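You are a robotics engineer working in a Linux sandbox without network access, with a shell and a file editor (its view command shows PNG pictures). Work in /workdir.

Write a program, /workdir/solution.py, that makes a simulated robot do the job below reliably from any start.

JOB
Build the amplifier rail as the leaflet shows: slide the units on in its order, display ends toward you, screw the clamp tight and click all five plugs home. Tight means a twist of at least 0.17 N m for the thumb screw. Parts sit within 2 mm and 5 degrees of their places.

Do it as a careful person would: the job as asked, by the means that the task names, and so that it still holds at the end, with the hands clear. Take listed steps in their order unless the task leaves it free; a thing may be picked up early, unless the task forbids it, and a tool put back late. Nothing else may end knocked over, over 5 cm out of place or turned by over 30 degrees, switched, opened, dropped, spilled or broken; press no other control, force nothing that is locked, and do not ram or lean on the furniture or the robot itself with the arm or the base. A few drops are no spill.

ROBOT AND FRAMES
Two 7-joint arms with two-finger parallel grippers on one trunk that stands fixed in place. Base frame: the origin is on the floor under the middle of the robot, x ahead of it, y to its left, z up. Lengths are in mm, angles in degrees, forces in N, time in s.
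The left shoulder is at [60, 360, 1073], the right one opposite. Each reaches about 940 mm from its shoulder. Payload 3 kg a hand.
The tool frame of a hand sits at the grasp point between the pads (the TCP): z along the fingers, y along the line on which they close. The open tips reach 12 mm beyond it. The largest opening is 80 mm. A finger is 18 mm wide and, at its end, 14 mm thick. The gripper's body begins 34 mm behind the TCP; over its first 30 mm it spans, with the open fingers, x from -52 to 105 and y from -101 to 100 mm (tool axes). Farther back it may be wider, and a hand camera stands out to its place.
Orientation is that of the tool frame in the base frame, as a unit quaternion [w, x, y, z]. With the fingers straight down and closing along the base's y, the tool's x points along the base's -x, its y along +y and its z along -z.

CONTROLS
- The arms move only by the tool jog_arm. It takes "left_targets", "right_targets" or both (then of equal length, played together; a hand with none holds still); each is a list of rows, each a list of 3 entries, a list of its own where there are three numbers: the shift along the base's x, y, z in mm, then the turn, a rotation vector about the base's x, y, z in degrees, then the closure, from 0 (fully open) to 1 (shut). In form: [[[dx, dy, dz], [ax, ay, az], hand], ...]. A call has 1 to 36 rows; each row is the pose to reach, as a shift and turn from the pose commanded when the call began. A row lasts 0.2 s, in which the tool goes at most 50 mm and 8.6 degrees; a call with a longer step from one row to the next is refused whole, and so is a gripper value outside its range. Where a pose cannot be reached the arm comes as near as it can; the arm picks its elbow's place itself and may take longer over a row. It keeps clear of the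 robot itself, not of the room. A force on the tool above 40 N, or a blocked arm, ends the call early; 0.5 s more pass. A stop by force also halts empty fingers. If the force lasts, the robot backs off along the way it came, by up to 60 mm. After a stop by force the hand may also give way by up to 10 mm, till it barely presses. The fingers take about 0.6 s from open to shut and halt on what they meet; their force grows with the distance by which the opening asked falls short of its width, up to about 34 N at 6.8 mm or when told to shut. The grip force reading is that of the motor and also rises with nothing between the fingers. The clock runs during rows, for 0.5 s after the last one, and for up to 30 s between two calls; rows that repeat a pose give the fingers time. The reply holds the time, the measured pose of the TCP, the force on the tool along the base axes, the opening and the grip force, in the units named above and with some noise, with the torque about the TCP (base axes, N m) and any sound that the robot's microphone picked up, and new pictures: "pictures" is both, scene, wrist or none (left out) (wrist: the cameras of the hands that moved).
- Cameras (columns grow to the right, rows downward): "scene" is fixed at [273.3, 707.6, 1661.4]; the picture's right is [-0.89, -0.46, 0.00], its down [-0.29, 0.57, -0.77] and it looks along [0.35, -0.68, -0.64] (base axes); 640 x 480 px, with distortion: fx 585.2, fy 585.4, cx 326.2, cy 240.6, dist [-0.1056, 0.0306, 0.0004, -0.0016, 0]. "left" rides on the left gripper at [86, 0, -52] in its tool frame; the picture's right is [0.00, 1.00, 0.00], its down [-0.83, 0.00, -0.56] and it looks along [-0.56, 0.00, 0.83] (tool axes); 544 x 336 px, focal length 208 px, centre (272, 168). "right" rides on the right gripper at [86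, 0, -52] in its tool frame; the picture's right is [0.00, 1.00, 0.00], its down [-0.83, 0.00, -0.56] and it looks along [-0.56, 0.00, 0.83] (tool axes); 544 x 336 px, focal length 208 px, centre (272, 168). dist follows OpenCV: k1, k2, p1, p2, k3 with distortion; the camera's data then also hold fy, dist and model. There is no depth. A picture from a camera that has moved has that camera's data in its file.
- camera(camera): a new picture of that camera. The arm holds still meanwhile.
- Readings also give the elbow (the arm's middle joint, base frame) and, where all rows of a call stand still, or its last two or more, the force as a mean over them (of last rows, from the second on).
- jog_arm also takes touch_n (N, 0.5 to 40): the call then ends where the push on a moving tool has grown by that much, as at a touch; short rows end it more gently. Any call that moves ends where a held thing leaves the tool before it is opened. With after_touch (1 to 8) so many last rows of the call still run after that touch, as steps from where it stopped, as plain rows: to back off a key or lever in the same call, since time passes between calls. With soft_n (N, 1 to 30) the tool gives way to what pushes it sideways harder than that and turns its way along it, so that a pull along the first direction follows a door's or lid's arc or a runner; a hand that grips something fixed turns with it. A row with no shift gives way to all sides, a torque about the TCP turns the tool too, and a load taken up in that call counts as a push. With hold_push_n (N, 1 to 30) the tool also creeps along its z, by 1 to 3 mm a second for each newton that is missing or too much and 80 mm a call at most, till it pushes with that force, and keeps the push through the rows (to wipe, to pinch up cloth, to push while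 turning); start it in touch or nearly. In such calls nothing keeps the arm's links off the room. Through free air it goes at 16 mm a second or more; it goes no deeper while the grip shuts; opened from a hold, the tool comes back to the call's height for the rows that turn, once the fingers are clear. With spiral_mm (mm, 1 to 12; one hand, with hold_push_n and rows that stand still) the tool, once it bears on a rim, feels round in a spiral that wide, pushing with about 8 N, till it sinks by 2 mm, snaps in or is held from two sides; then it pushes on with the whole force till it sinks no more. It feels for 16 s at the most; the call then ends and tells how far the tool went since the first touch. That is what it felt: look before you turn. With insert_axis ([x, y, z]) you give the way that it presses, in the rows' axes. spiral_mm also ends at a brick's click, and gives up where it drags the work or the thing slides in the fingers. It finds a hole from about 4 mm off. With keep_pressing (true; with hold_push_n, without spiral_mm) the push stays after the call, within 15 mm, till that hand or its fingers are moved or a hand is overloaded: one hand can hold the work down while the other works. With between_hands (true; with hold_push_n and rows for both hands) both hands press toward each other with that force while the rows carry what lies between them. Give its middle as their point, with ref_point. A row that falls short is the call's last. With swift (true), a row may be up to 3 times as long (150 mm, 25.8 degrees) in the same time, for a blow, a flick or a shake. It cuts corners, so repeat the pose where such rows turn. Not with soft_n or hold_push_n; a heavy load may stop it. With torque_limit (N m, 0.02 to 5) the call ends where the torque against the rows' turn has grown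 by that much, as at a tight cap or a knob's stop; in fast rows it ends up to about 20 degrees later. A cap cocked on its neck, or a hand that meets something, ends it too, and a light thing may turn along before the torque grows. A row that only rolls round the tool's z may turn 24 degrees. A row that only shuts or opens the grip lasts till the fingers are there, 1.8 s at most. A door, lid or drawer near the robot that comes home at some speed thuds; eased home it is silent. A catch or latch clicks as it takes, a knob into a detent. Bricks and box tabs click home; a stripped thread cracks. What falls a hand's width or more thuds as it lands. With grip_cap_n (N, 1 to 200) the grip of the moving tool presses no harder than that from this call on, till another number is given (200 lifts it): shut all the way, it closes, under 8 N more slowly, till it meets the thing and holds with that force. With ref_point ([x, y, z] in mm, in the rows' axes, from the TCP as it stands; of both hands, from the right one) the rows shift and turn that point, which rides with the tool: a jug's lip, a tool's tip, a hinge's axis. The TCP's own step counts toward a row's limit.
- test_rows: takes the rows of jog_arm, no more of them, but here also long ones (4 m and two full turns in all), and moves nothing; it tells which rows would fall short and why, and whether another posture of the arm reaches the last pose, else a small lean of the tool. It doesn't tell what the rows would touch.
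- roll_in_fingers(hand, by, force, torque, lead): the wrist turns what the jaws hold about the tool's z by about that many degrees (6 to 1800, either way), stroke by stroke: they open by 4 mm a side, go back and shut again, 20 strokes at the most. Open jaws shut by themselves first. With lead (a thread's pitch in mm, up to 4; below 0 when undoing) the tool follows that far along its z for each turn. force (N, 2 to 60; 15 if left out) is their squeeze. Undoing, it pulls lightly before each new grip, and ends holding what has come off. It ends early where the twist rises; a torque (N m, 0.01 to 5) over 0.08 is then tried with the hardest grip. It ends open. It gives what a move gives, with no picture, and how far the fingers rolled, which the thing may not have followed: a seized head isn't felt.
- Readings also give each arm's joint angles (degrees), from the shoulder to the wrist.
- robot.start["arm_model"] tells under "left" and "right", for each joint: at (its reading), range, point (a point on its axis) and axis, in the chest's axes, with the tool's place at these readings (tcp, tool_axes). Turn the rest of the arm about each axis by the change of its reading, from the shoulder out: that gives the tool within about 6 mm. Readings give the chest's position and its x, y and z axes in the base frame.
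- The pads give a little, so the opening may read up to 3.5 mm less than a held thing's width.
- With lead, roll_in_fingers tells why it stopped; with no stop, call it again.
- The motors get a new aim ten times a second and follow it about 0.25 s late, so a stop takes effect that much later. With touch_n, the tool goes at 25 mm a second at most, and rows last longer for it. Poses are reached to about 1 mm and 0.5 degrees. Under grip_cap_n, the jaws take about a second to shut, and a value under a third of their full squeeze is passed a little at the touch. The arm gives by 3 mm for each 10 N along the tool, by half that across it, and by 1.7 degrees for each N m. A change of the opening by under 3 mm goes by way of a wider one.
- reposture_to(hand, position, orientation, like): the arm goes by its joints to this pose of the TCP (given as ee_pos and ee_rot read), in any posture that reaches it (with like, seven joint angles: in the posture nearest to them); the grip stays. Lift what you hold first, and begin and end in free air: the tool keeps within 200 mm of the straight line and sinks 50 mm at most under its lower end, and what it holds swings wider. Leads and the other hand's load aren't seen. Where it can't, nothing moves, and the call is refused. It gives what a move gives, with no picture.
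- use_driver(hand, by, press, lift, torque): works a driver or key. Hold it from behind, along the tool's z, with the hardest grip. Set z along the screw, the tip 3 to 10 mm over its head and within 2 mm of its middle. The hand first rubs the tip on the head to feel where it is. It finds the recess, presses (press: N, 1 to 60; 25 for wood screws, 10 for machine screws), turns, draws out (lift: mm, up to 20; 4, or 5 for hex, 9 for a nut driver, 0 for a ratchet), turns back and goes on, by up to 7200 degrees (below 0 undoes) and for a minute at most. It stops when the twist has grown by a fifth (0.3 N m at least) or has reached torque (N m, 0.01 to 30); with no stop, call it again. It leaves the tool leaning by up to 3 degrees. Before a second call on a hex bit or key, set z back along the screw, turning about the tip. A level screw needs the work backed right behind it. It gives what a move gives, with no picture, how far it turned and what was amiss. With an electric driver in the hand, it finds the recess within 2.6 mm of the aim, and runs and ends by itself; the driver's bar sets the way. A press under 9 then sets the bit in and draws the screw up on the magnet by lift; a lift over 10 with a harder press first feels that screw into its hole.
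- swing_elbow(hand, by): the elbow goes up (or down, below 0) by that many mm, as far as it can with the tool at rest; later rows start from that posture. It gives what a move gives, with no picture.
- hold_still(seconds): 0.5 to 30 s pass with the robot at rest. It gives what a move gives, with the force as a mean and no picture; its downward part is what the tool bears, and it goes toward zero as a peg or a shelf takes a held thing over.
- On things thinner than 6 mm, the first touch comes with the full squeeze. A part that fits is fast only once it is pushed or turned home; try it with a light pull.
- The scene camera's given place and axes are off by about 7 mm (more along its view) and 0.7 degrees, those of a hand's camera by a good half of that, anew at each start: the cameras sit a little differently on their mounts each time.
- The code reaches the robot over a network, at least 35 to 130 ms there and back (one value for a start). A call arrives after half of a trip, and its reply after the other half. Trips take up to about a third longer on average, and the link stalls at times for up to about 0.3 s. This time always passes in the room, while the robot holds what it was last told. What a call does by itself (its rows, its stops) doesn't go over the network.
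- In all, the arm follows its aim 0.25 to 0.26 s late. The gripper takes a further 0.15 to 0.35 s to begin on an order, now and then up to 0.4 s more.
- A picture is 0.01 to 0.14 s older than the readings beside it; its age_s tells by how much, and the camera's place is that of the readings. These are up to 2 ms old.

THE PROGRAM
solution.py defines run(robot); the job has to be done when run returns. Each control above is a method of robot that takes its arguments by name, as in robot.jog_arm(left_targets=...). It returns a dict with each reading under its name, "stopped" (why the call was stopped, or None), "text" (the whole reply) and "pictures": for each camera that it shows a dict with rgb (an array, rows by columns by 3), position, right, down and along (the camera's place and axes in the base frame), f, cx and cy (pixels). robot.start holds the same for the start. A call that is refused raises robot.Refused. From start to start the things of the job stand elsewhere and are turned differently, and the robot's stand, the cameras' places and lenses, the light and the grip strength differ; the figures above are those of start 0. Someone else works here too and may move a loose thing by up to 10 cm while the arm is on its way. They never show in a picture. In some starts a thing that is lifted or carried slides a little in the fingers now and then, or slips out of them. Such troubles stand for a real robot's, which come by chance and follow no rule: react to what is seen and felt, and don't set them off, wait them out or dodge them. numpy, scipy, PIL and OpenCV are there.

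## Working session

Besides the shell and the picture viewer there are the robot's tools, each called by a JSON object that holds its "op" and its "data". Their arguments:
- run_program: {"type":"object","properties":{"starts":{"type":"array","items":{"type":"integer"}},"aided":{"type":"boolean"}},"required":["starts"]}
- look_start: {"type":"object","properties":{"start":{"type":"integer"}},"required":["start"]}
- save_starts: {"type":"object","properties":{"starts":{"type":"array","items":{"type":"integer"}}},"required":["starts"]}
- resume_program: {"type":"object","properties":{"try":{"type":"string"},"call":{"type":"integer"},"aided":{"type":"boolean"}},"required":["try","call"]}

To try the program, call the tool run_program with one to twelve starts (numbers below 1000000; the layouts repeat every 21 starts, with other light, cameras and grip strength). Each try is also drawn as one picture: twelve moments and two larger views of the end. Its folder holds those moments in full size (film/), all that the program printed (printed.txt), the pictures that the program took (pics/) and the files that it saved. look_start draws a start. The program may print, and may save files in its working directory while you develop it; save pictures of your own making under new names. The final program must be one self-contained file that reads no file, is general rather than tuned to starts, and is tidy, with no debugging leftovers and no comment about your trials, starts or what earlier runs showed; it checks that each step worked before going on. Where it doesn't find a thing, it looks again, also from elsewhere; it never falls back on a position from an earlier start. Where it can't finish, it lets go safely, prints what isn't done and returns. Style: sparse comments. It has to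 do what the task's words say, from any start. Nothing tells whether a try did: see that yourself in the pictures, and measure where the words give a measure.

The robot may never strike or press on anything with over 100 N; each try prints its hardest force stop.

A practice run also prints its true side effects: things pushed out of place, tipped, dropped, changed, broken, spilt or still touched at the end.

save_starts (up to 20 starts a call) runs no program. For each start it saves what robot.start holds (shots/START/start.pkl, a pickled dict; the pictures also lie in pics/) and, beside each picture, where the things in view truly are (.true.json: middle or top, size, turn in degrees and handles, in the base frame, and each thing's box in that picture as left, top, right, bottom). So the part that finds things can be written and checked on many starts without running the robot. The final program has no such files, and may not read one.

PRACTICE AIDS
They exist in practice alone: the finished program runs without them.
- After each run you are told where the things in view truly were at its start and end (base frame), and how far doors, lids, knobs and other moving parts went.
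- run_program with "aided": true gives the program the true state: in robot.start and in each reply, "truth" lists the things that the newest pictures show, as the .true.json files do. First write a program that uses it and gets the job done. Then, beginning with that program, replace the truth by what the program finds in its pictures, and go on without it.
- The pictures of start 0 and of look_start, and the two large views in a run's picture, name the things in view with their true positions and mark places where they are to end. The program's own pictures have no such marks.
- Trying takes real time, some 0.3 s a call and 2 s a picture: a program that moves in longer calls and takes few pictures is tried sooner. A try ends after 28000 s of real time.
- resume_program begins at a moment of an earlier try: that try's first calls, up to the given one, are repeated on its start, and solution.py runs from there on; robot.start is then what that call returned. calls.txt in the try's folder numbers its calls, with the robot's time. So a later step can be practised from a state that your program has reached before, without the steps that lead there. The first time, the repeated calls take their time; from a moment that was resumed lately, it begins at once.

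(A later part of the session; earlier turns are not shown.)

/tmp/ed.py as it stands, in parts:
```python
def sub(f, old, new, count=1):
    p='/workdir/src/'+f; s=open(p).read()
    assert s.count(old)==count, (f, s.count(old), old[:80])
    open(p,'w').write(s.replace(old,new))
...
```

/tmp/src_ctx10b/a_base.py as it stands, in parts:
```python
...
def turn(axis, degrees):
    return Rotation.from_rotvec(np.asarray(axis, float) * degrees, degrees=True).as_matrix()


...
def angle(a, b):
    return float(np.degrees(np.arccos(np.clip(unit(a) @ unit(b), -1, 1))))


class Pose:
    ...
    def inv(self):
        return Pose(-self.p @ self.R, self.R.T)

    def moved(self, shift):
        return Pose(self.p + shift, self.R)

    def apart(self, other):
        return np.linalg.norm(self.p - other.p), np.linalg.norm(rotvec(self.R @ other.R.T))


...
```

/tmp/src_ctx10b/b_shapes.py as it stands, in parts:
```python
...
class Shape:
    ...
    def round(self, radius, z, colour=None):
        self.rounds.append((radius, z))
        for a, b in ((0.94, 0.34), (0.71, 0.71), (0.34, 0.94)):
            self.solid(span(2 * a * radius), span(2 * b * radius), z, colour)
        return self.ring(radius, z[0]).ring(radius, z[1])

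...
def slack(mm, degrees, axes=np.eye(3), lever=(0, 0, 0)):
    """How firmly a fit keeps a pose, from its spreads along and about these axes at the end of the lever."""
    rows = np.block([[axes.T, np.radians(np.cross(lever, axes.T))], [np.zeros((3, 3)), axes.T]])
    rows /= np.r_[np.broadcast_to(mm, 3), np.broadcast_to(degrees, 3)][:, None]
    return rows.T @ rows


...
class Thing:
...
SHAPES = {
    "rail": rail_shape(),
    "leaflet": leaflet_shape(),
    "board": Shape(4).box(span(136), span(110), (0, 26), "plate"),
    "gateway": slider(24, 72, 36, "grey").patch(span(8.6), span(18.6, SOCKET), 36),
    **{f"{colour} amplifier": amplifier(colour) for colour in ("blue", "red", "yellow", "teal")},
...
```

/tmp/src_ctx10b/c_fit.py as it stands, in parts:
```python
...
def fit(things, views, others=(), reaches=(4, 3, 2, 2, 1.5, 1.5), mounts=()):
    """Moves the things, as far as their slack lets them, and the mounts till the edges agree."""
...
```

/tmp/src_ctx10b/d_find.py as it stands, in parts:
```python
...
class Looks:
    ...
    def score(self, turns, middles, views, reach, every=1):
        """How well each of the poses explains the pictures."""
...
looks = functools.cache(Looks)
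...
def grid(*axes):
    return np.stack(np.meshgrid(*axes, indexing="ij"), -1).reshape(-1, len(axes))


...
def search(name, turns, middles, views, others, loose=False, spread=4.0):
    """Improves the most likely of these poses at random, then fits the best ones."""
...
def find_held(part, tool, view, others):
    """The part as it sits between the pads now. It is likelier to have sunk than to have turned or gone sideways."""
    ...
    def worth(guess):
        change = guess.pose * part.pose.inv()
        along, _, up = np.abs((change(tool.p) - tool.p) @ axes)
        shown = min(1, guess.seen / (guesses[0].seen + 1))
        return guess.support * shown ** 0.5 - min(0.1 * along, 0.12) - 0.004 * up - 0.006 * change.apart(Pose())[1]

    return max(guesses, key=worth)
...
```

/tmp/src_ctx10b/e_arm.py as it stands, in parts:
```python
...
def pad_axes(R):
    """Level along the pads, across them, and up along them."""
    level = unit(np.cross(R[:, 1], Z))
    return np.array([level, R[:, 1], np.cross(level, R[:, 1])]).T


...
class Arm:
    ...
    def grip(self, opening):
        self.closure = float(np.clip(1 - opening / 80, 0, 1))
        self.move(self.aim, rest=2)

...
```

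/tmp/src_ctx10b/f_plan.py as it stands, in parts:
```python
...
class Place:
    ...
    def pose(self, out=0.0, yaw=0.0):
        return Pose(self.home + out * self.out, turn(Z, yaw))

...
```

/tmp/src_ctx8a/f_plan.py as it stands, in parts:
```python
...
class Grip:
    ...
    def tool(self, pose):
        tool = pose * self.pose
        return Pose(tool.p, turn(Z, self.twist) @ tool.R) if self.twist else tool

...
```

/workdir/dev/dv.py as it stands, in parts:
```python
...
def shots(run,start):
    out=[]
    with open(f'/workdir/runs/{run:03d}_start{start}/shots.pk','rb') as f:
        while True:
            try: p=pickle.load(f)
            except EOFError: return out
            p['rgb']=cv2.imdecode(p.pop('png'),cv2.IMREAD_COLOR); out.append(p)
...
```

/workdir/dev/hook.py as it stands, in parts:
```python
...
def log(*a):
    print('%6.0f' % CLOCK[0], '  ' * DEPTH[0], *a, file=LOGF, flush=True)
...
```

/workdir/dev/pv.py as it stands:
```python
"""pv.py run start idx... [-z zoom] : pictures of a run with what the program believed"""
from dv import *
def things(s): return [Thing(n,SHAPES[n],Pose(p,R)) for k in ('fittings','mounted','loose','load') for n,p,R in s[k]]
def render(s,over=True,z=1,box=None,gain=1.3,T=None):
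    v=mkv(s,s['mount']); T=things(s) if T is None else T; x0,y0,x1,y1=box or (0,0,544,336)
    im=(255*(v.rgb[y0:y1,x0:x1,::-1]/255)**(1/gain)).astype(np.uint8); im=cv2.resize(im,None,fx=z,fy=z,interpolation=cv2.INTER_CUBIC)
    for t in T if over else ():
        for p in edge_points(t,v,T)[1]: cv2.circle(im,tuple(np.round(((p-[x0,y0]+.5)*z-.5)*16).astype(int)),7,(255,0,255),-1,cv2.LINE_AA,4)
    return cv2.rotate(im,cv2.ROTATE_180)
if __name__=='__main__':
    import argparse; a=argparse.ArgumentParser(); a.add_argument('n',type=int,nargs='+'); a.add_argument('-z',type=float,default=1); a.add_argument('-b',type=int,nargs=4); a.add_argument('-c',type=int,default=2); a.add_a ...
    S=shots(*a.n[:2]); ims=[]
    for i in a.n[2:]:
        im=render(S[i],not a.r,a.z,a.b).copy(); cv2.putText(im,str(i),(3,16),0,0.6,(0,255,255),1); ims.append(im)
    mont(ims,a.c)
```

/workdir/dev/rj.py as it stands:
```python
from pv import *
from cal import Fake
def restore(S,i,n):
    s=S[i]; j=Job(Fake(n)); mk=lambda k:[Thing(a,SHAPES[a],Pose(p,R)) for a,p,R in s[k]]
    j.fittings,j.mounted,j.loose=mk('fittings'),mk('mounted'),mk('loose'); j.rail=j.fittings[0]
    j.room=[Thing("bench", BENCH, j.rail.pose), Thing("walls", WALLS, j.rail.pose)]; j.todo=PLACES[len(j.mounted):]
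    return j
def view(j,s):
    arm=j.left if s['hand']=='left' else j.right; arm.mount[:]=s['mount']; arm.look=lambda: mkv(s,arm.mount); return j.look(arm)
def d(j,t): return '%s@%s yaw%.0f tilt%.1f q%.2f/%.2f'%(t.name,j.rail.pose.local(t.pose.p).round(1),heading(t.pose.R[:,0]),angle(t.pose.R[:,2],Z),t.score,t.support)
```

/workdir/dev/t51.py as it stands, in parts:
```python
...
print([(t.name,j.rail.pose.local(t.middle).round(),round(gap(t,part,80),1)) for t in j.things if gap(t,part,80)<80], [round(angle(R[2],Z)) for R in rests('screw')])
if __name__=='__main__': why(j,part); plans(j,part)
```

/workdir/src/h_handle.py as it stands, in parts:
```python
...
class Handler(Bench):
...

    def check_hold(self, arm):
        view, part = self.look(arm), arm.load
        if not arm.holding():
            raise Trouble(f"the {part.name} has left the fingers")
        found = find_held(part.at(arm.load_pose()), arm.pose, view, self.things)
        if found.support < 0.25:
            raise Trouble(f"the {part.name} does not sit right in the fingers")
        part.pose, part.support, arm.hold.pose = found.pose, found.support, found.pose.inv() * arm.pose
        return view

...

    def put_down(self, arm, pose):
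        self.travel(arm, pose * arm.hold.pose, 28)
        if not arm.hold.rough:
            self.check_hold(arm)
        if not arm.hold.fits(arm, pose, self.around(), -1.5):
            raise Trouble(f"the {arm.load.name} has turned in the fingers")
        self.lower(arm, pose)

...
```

View /workdir/v/a.png

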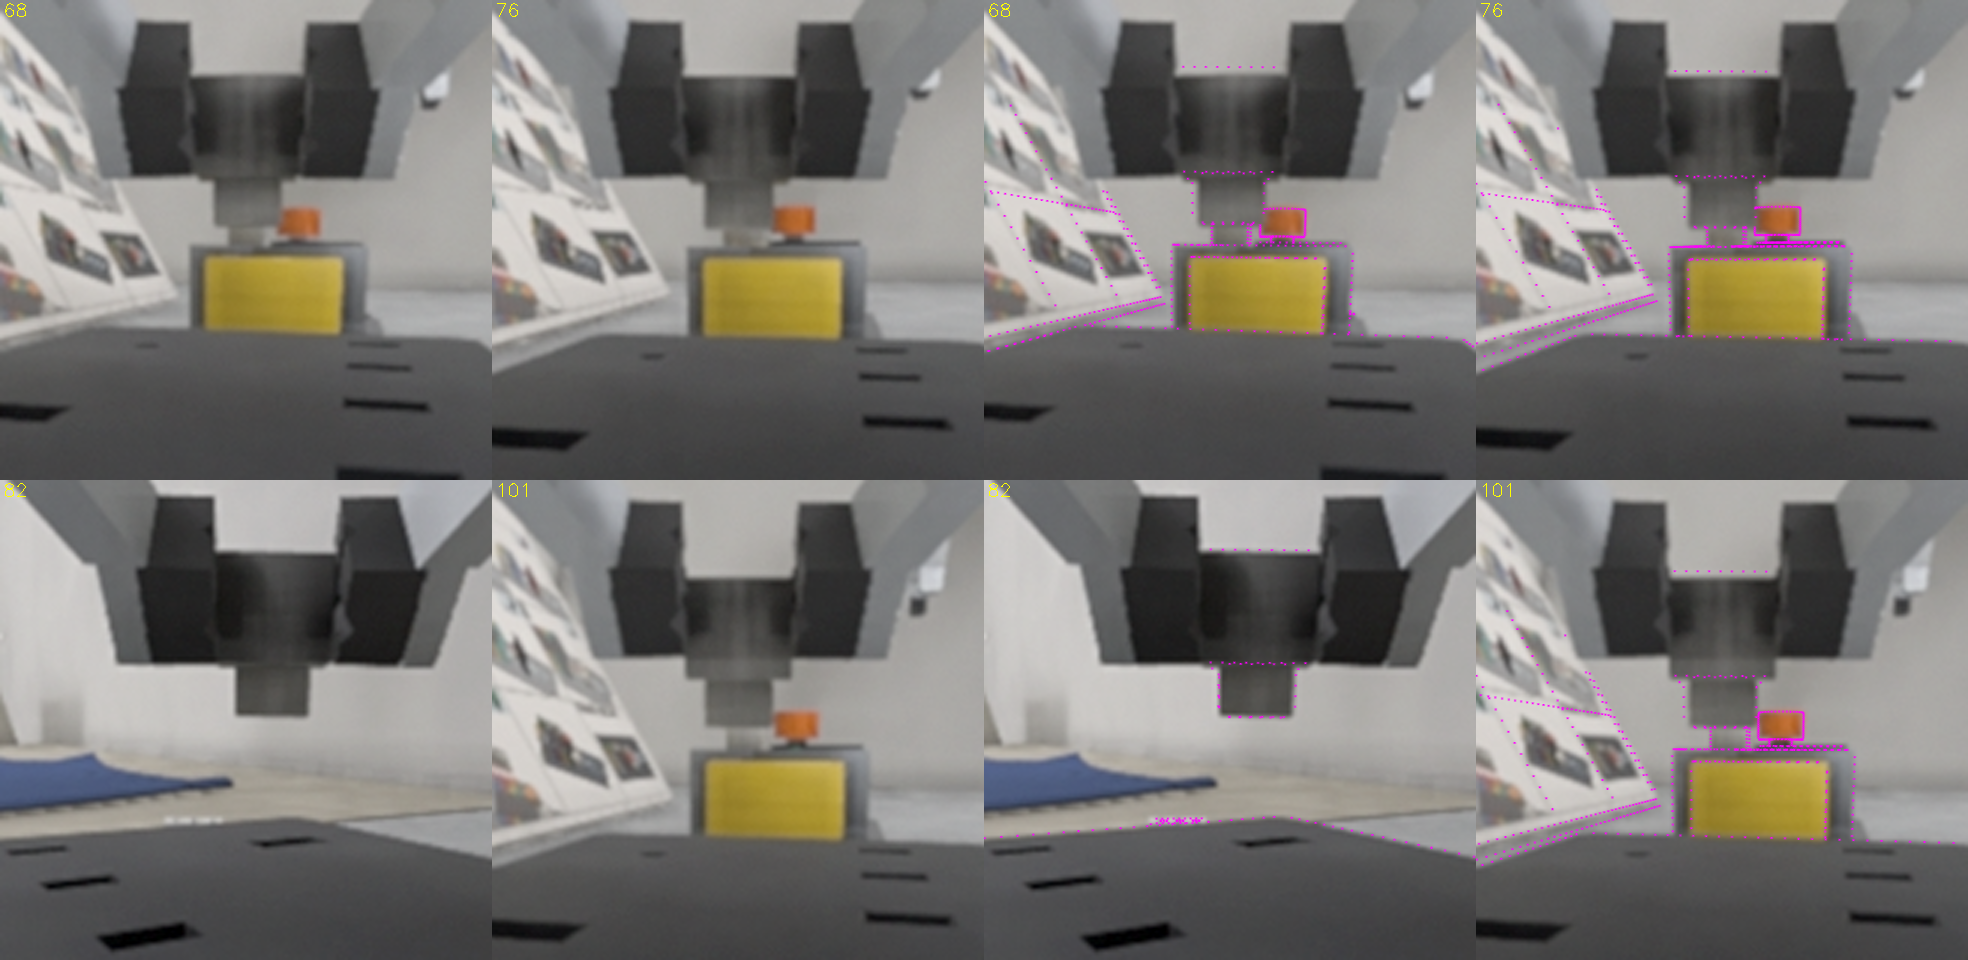

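```bash
cd /workdir/dev; export OMP_NUM_THREADS=1 OPENBLAS_NUM_THREADS=1; cat > hc.py <<'EOF'
from rj import *
import sys,re,glob,os
def cases(run,start):
    L=open('/workdir/runs/%03d_start%d/log.txt'%(run,start)).read().split('\n')
    out=[]
    for i,l in enumerate(L):
        if 'check_hold' in l:
            m=re.search(r'pic (\d+)',L[i+1])
            if m: out.append((int(m.group(1)),L[i-1].split()[1] if 'put_down' in L[i-1] else 'other',L[i+2].strip()))
    return out
def guesses(part,tool,view,others):
    axes = pad_axes(tool.R)
    slides = grid(np.arange(-6, 7, 2), np.arange(-24, 3, 1.5), np.arange(-21, 22, 3))
    turns = turn(slides[:, 2:] * axes[:, 1], 1)
    middles = tool.p + turns @ (part.middle - tool.p) + slides[:, :2] @ axes[:, [0, 2]].T
    turns = turns @ part.pose.R
    i = (looks(part.shape).score(turns, middles, [view], 2) - np.abs(slides) @ [0.01, 0.003, 0.004]).argmax()
    starts = [(part.pose.moved(-sunk * axes[:, 2]), 0.1) for sunk in (0, 2, 4, 7, 10)]
    starts += [(part.pose, 3), (Pose(middles[i] - turns[i] @ part.shape.middle, turns[i]), 1)]
    gs = [Thing(part.name, part.shape, pose, slack([mm, 1, 2], [0.5, 5, 0.5], axes, tool.p - pose.p)) for pose, mm in starts]
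    gs += [Thing(part.name, part.shape, pose, slack([mm, 1, 2], [0.5, 0.5, 0.5], axes, tool.p - pose.p)) for pose, mm in starts[:6]]
    for g in gs:
        fit([g],[view],others); change=g.pose*part.pose.inv()
        print('   sup %.2f seen %d'%(g.support,g.seen),((change(tool.p) - tool.p) @ axes).round(1),'turn %.1f'%change.apart(Pose())[1])
if __name__=='__main__':
    run,start=map(int,sys.argv[1:3]); S=shots(run,start)
    for i in map(int,sys.argv[3:]):
        s=S[i]; j=restore(S,i,start%21); v=view(j,s); n,p,R=s['load'][0]; print(i,n)
        guesses(Thing(n,SHAPES[n],Pose(p,R)),v.tool,v,j.things)
EOF
python hc.py 36 3030 68 76 82 101; grep -n "def pad_axes" -A8 ../src/*.py; grep -n "def slack" -A10 ../src/*.py
```

```text
68 white plug
   sup 0.52 seen 49 [ 0.  -0.7 -1.6] turn 3.8
   sup 0.53 seen 49 [ 0.2 -0.7 -1.6] turn 4.3
   sup 0.28 seen 55 [-0.  -0.7 -3.8] turn 0.3
   sup 0.24 seen 44 [ 0.3  0.3 -6.1] turn 2.5
   sup 0.28 seen 51 [ 0.1  0.4 -8.9] turn 0.5
   sup 0.57 seen 55 [ 1.5 -0.6 -0.9] turn 1.3
   sup 0.72 seen 69 [-0.3 -0.6 -3.2] turn 14.8
   sup 0.48 seen 55 [ 0.  -0.7 -0.8] turn 0.1
   sup 0.47 seen 55 [ 0.  -0.7 -1. ] turn 0.1
   sup 0.28 seen 55 [-0.  -0.7 -3.9] turn 0.1
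   sup 0.30 seen 50 [ 0.   0.4 -5.7] turn 0.0
   sup 0.27 seen 51 [ 0.   0.4 -8.9] turn 0.1
   sup 0.57 seen 55 [ 1.7 -0.6 -0.6] turn 0.1
76 white plug
   sup 0.52 seen 49 [ 0.  -0.6 -1. ] turn 2.7
   sup 0.53 seen 49 [ 0.1 -0.6 -1.1] turn 3.0
   sup 0.28 seen 50 [ 0.  -0.6 -4.4] turn 0.2
   sup 0.21 seen 48 [-0.1  0.4 -8.1] turn 0.7
   sup 0.30 seen 66 [ -0.2  -0.4 -11.3] turn 1.1
   sup 0.54 seen 55 [ 1.5 -0.5 -0.6] turn 1.7
   sup 0.70 seen 69 [-0.3 -0.5 -2.6] turn 14.3
   sup 0.44 seen 55 [ 0.  -0.6 -0.7] turn 0.0
   sup 0.43 seen 55 [ 0.  -0.6 -0.7] turn 0.1
   sup 0.32 seen 55 [ 0.  -0.6 -3.5] turn 0.1
   sup 0.22 seen 48 [ 0.   0.4 -8.2] turn 0.0
   sup 0.30 seen 66 [ -0.   -0.3 -11.4] turn 0.1
   sup 0.55 seen 55 [ 2.2 -0.5 -0.2] turn 0.1
82 white plug
   sup 0.58 seen 44 [ 0.  -0.  -0.5] turn 2.6
   sup 0.60 seen 44 [ 0.1  0.  -0.6] turn 2.8
   sup 0.23 seen 47 [ 0.1 -0.  -3.6] turn 1.1
   sup 0.41 seen 65 [ 0.1 -0.3 -8. ] turn 0.6
   sup 0.41 seen 66 [ 0.2 -0.1 -8.1] turn 0.9
   sup 0.69 seen 51 [ 1.4  0.  -0.1] turn 1.1
   sup 0.84 seen 66 [-2.1 -0.  -2.7] turn 14.6
   sup 0.58 seen 50 [ 0. -0. -0.] turn 0.1
   sup 0.58 seen 50 [ 0. -0. -0.] turn 0.1
   sup 0.21 seen 53 [-0.  -0.  -3.4] turn 0.0
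   sup 0.40 seen 65 [ 0.  -0.3 -7.9] turn 0.1
   sup 0.41 seen 69 [ 0.  -0.1 -8. ] turn 0.1
   sup 0.69 seen 51 [1.6 0.  0.1] turn 0.1
101 white plug
   sup 0.52 seen 62 [ 0.1 -0.7 -1. ] turn 5.6
   sup 0.55 seen 62 [ 0.3 -0.7 -1. ] turn 5.7
   sup 0.30 seen 57 [ 0.  -0.7 -3.9] turn 0.4
   sup 0.41 seen 66 [ 0.2 -0.6 -8.2] turn 1.7
   sup 0.24 seen 67 [  0.1  -0.7 -10.9] turn 0.5
   sup 0.68 seen 61 [ 3.1 -0.5 -0.7] turn 5.4
   sup 0.73 seen 70 [ 3.6 -0.5 -1.5] turn 14.6
   sup 0.42 seen 55 [ 0.  -0.8 -0.6] turn 0.0
   sup 0.42 seen 55 [ 0.  -0.8 -0.6] turn 0.0
   sup 0.30 seen 57 [ 0.  -0.7 -3.8] turn 0.1
   sup 0.31 seen 53 [-0.  -0.5 -8.2] turn 0.0
   sup 0.23 seen 67 [  0.   -0.7 -10.8] turn 0.1
   sup 0.65 seen 55 [ 3.7 -0.6 -0. ] turn 0.1
../src/e_arm.py:17:def pad_axes(R):
../src/e_arm.py-18-    """Level along the pads, across them, and up along them."""
../src/e_arm.py-19-    level = unit(np.cross(R[:, 1], Z))
../src/e_arm.py-20-    return np.array([level, R[:, 1], np.cross(level, R[:, 1])]).T
../src/e_arm.py-21-
../src/e_arm.py-22-
../src/e_arm.py-23-def raised(tool, mm):
../src/e_arm.py-24-    return tool.moved(mm * pad_axes(tool.R)[:, 2])
../src/e_arm.py-25-
../src/b_shapes.py:92:def slack(mm, degrees, axes=np.eye(3), lever=(0, 0, 0)):
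../src/b_shapes.py-93-    """How firmly a fit keeps a pose, from its spreads along and about these axes at the end of the lever."""
../src/b_shapes.py-94-    rows = np.block([[axes.T, np.radians(np.cross(lever, axes.T))], [np.zeros((3, 3)), axes.T]])
../src/b_shapes.py-95-    rows /= np.r_[np.broadcast_to(mm, 3), np.broadcast_to(degrees, 3)][:, None]
../src/b_shapes.py-96-    return rows.T @ rows
../src/b_shapes.py-97-
../src/b_shapes.py-98-
../src/b_shapes.py-99-FLAT = slack([20, 20, 0.01], [0.01, 0.01, 30])
../src/b_shapes.py-100-FREE = slack(10, 20)
../src/b_shapes.py-101-MOUNT_SLACK = slack(3, 0.5)
../src/b_shapes.py-102-
```

```bash
cd /workdir/dev; export OMP_NUM_THREADS=1 OPENBLAS_NUM_THREADS=1; cat > hc2.py <<'EOF'
from hc import *
out=[]
for f in sorted(glob.glob('/workdir/runs/03[0-6]_start*/log.txt')):
    run,start=map(int,re.search(r'(\d+)_start(\d+)',f).groups())
    C=cases(run,start); S=None
    for i,kind,line in C:
        m=re.search(r'tilt(\d+) q\S+ (grip.*)',line)
        if not m: continue
        S=S or shots(run,start); s=S[i]
        if not s['load']: continue
        n,p,R=s['load'][0]
        # turn between expected and found
        z=np.array([float(x) for x in re.search(r' z\[(.*?)\]',line).group(1).split()])
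        a=angle(z,R.T@s['R'][:,2])
        if a>6: print(run,start,i,kind,n,'turn %.0f'%a,line[-120:],flush=True)
        out.append((n,kind,a))
import collections
print(len(out))
EOF
python hc2.py | cut -c1-200
```

```text
30 74 19 put_down screw turn 7     = view screw@[ -45.9 -152.8   33.1] yaw140 tilt72 q0.61/0.52 grip[-7.9  0.6 52.8] z[ 0.95  0.   -0.31] w24 w 22.4 1s
30 79 76 put_down white plug turn 13  view white plug@[-149.1   26.8   66.2] yaw-80 tilt13 q0.63/0.82 grip[-8.9 -0.3 22.9] z[ 0.53  0.   -0.85] w18 w 17.1 1s
31 89 34 put_down screw turn 22     = view screw@[352.2  47.1  16.9] yaw-80 tilt57 q0.35/0.50 grip[-16.6   0.3  59.1] z[ 0.84  0.   -0.55] w24 w 21.8 1s
31 91 28 put_down green plug turn 6  view green plug@[ 165.2 -118.8   38.7] yaw-120 tilt6 q0.82/0.66 grip[-0.2  8.9 28.2] z[-0.   -0.88 -0.48] w12 w 11.1 1s
33 2025 58 put_down white plug turn 15 view white plug@[-128.7   14.2   63.8] yaw-120 tilt15 q0.00/0.72 grip[10.3  0.4 23.1] z[-0.5  -0.   -0.87] w18 w 17.2 1s
33 2030 70 put_down green plug turn 15  view green plug@[-154.2 -112.2   65.8] yaw-60 tilt15 q0.00/0.75 grip[-9.4 -0.  21.4] z[ 0.5   0.   -0.87] w24 w 23.1 1s
33 2030 76 put_down green plug turn 7  view green plug@[-157.6 -113.6   65.4] yaw-100 tilt8 q0.84/0.68 grip[10.3  0.1 20.4] z[-0.61  0.   -0.79] w24 w 23.0 1s
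36 3030 29 other white plug turn 13 = view white plug@[-142.    -9.1   64. ] yaw60 tilt13 q0.00/0.79 grip[-9.9  0.1 24.1] z[ 0.53  0.   -0.85] w18 w 17.2 1s
36 3030 68 put_down white plug turn 15 ew white plug@[-137.8  -12.4   65.4] yaw-80 tilt15 q0.59/0.72 grip[-10.7   0.5  22.3] z[ 0.51  0.   -0.86] w18 w 16.9 1s
36 3030 76 put_down white plug turn 14 ew white plug@[-136.4   -8.8   67.8] yaw-80 tilt14 q0.00/0.70 grip[-10.7   0.5  22.5] z[ 0.51  0.   -0.86] w18 w 17.3 1s
36 3030 82 put_down white plug turn 14 = view white plug@[-137.7   -9.7   66.6] yaw60 tilt15 q0.58/0.84 grip[-8.8  0.  22.2] z[ 0.51 -0.   -0.86] w18 w 17.4 0s
36 3030 101 put_down white plug turn 14 ew white plug@[-133.3   -7.6   67.8] yaw-80 tilt15 q0.64/0.73 grip[-13.5   0.5  25.5] z[ 0.54  0.   -0.84] w18 w 17.2 1s
36 3031 25 put_down green plug turn 8  view green plug@[ 166.1 -118.3   42.2] yaw-120 tilt8 q0.83/0.67 grip[ 0.4  8.  24.5] z[ 0.   -0.89 -0.45] w12 w 11.2 1s
36 3042 27 put_down white plug turn 13 iew white plug@[-141.7   -7.5   66.5] yaw60 tilt13 q0.00/0.71 grip[-10.8  -0.5  21.5] z[ 0.53 -0.   -0.85] w18 w 17.4 1s
1464
```

```bash
cd /workdir/dev; export OMP_NUM_THREADS=1 OPENBLAS_NUM_THREADS=1; python - <<'EOF'
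from ed import *
sub('d_find.py','''        shown = min(1, guess.seen / (guesses[0].seen + 1))
        return guess.support * shown ** 0.5 - min(0.1 * along, 0.12) - 0.004 * up - 0.006 * change.apart(Pose())[1]
''','''        shown, turned = min(1, guess.seen / (guesses[0].seen + 1)), change.apart(Pose())[1]
        return guess.support * shown ** 0.5 - min(0.1 * along, 0.12) - 0.004 * up - min(0.0016 * turned ** 2, 0.3)
''')
EOF
cat > hc3.py <<'EOF'
from hc import *
for run,start,i in [(30,74,19),(30,79,76),(31,89,34),(31,91,28),(33,2025,58),(33,2030,70),(33,2030,76),(36,3030,29),(36,3030,68),(36,3030,76),(36,3030,82),(36,3030,101),(36,3031,25),(36,3042,27)]:
    S=shots(run,start); s=S[i]; j=restore(S,i,start%21); v=view(j,s); n,p,R=s['load'][0]; part=Thing(n,SHAPES[n],Pose(p,R))
    g=find_held(part,v.tool,v,j.things); ch=g.pose*part.pose.inv()
    print(run,start,i,n,'sup %.2f'%g.support,((ch(v.tool.p)-v.tool.p)@pad_axes(v.tool.R)).round(1),'turn %.1f'%ch.apart(Pose())[1])
EOF
python hc3.py; python hc.py 31 89 34; python pv.py 31 89 34 -z 3 -b 150 100 394 300
```

```text
30 74 19 screw sup 0.52 [ 0.1 -0.6 -1.2] turn 6.8
30 79 76 white plug sup 0.60 [ 0.   0.3 -2.3] turn 3.4
31 89 34 screw sup 0.29 [-0.   1.  -0.9] turn 0.8
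31 91 28 green plug sup 0.66 [-0.  -0.2 -0.4] turn 6.1
33 2025 58 white plug sup 0.62 [ 0.1  0.4 -2.5] turn 2.0
33 2030 70 green plug sup 0.62 [1.6 0.3 0.5] turn 0.9
33 2030 76 green plug sup 0.61 [ 0.1  0.  -0.9] turn 5.0
36 3030 29 white plug sup 0.58 [ 0.2 -0.2 -2.9] turn 4.0
36 3030 68 white plug sup 0.52 [ 0.  -0.7 -1.6] turn 3.8
36 3030 76 white plug sup 0.52 [ 0.  -0.6 -1. ] turn 2.7
36 3030 82 white plug sup 0.60 [ 0.1  0.  -0.6] turn 2.8
36 3030 101 white plug sup 0.68 [ 3.1 -0.5 -0.7] turn 5.4
36 3031 25 green plug sup 0.67 [0.1 0.4 2.3] turn 8.2
36 3042 27 white plug sup 0.58 [ 0.   0.4 -0.5] turn 3.0
34 screw
   sup 0.29 seen 179 [-0.   1.  -0.9] turn 0.8
   sup 0.19 seen 163 [-0.1  0.4 -1.9] turn 1.2
   sup 0.18 seen 164 [ 0.2  0.4 -3.7] turn 3.8
   sup 0.19 seen 169 [-0.2  0.3 -6.9] turn 1.4
   sup 0.32 seen 185 [  0.8  -0.6 -10.4] turn 6.3
   sup 0.19 seen 162 [ 1.2  0.4 -1.3] turn 2.0
   sup 0.50 seen 182 [ -0.1  -0.3 -12.6] turn 21.7
   sup 0.19 seen 163 [-0.   0.4 -1.7] turn 0.1
   sup 0.19 seen 163 [ 0.   0.4 -1.7] turn 0.1
   sup 0.17 seen 165 [ 0.   0.5 -4. ] turn 0.2
   sup 0.19 seen 168 [-0.   0.3 -6.9] turn 0.1
   sup 0.28 seen 190 [  0.   -0.8 -10.5] turn 0.2
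   sup 0.17 seen 162 [ 0.4  0.3 -1.2] turn 0.1
```

View /workdir/v/a.png

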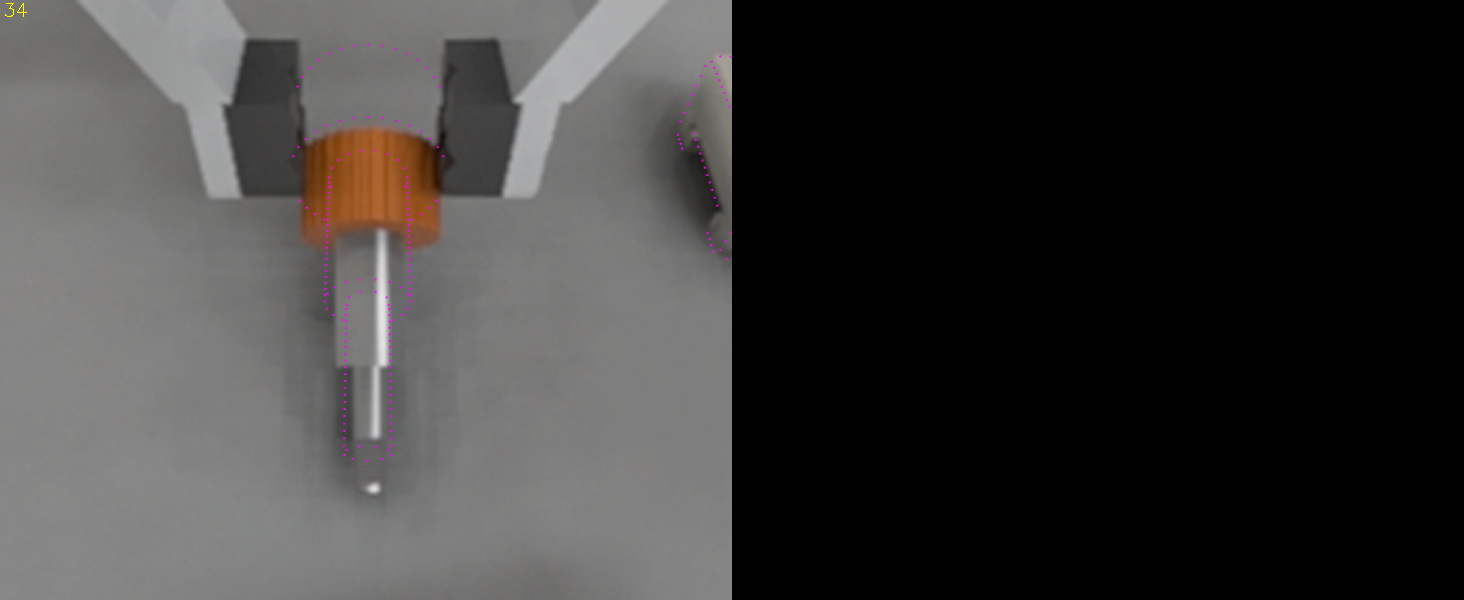

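```bash
cd /workdir/dev; export OMP_NUM_THREADS=1 OPENBLAS_NUM_THREADS=1; python - <<'EOF'
from ed import *
sub('d_find.py','''        shown, turned = min(1, guess.seen / (guesses[0].seen + 1)), change.apart(Pose())[1]
        return guess.support * shown ** 0.5 - min(0.1 * along, 0.12) - 0.004 * up - min(0.0016 * turned ** 2, 0.3)
''','''        shown = min(1, guess.seen / (guesses[0].seen + 1))
        turned = change.apart(Pose())[1] * (0.022 if "plug" in part.name else 0.006)
        return guess.support * shown ** 0.5 - min(0.1 * along, 0.12) - 0.004 * up - turned
''')
EOF
python hc3.py; W=170 ./lg.sh 36 3030 | grep -n -B12 -A12 "no free way" | head -90
```

```text
30 74 19 screw sup 0.52 [ 0.1 -0.6 -1.2] turn 6.8
30 79 76 white plug sup 0.60 [ 0.   0.3 -2.3] turn 3.4
31 89 34 screw sup 0.50 [ -0.1  -0.3 -12.6] turn 21.7
31 91 28 green plug sup 0.66 [-0.  -0.2 -0.4] turn 6.1
33 2025 58 white plug sup 0.62 [ 0.1  0.4 -2.5] turn 2.0
33 2030 70 green plug sup 0.62 [1.6 0.3 0.5] turn 0.9
33 2030 76 green plug sup 0.69 [ 2.2  0.1 -0.2] turn 3.2
36 3030 29 white plug sup 0.79 [ 0.1 -0.1 -4.4] turn 13.3
36 3030 68 white plug sup 0.52 [ 0.  -0.7 -1.6] turn 3.8
36 3030 76 white plug sup 0.52 [ 0.  -0.6 -1. ] turn 2.7
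36 3030 82 white plug sup 0.69 [ 1.4  0.  -0.1] turn 1.1
36 3030 101 white plug sup 0.68 [ 3.1 -0.5 -0.7] turn 5.4
36 3031 25 green plug sup 0.62 [0.8 0.4 0.5] turn 0.1
36 3042 27 white plug sup 0.59 [ 0.1  0.5 -0.4] turn 2.9
710- 1559 pic 131
711- 1559 seen white plug@[-85. -104. 12.] yaw104 tilt180 q0.56/0.52
712- 1559 = [white plug@[-85. -104. 12.] yaw104 tilt180 q0.56/0.52, view] 1s
713- 1559 grasp right white plug@[-85. -104. 12.] yaw104 tilt180 q0.57/0.49 grip[0. -8. 7.9] z[0. 0.71 0.71] w10
714- 1568 = None w 9.7 F [1.3 -0.4 0.4] 0s
715- 1569 put_down right pose[-130.7 -17.1 35.]
716- 1577 pic 132
717- 1577 = view white plug@[-141. -9.7 61.5] yaw-40 tilt91 q0.57/0.59 grip[0.1 -8. 7.7] z[-0. 0.7 0.72] w10 w 9.7 1s
718- 1582 > r [-136.3 -12. 42.6] load [-130.5 -17. 34.5] F [0.1 0.1 0.1] w 9.7 elbow 282.3 | stopped in row 9: touch
719- 1586 plan_shift white plug@[-139.7 -9.3 35.] yaw-40 tilt90 q0.00/0.00 3
720- 1586 = [left, grip[-0. -11.4 27.2] z[0. 0.82 -0.57] w10, pose[-60. -150. 0.]] 0s
721- 1586 hover left white plug@[-139.7 -9.3 35.] yaw-40 tilt90 q0.00/0.00 grip[-0. -11.4 27.2] z[0. 0.82 -0.57] w10 3
722: 1586 !! no free way for the arm
723: 1586 !! no free way for the arm
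724: 1586 recover no free way for the arm
725- 1586 plug_in white plug in the blue amplifier
726- 1586 plan_shift white plug@[-139.7 -9.3 35.] yaw-40 tilt90 q0.00/0.00 3
727- 1586 = [left, grip[-0. -11.4 27.2] z[0. 0.82 -0.57] w10, pose[-60. -150. 0.]] 0s
728- 1586 hover left white plug@[-139.7 -9.3 35.] yaw-40 tilt90 q0.00/0.00 grip[-0. -11.4 27.2] z[0. 0.82 -0.57] w10 3
729: 1586 !! no free way for the arm
730: 1586 !! no free way for the arm
731: 1586 recover no free way for the arm
732- 1594 reposture [1.49 58.61 35.04 86.67 -63.27 2.76 23.54]
733- 1596 = None elbow [267.9 -361.8 440.6] [2. 58. 34. 87. -62. 2. 23.] 0s
734- 1596 reposture [8.71 54.02 26.72 91.15 -36.11 -3.37 3.98]
735- 1597 = None elbow [242.6 -376.9 459.6] [8. 54. 27. 91. -34. -3. 2.] 0s
736- 1597 reposture [11.18 52.46 26.3 93.43 -15.52 -4.67 -14.38]
737- 1598 = None elbow [227.8 -381. 463.1] [11. 53. 26. 93. -17. -4. -13.] 0s
738- 1602 pic 133
739- 1605 pic 134
740- 1612 pic 135
741- 1616 pic 136
742- 1619 pic 137
743- 1624 pic 138
```

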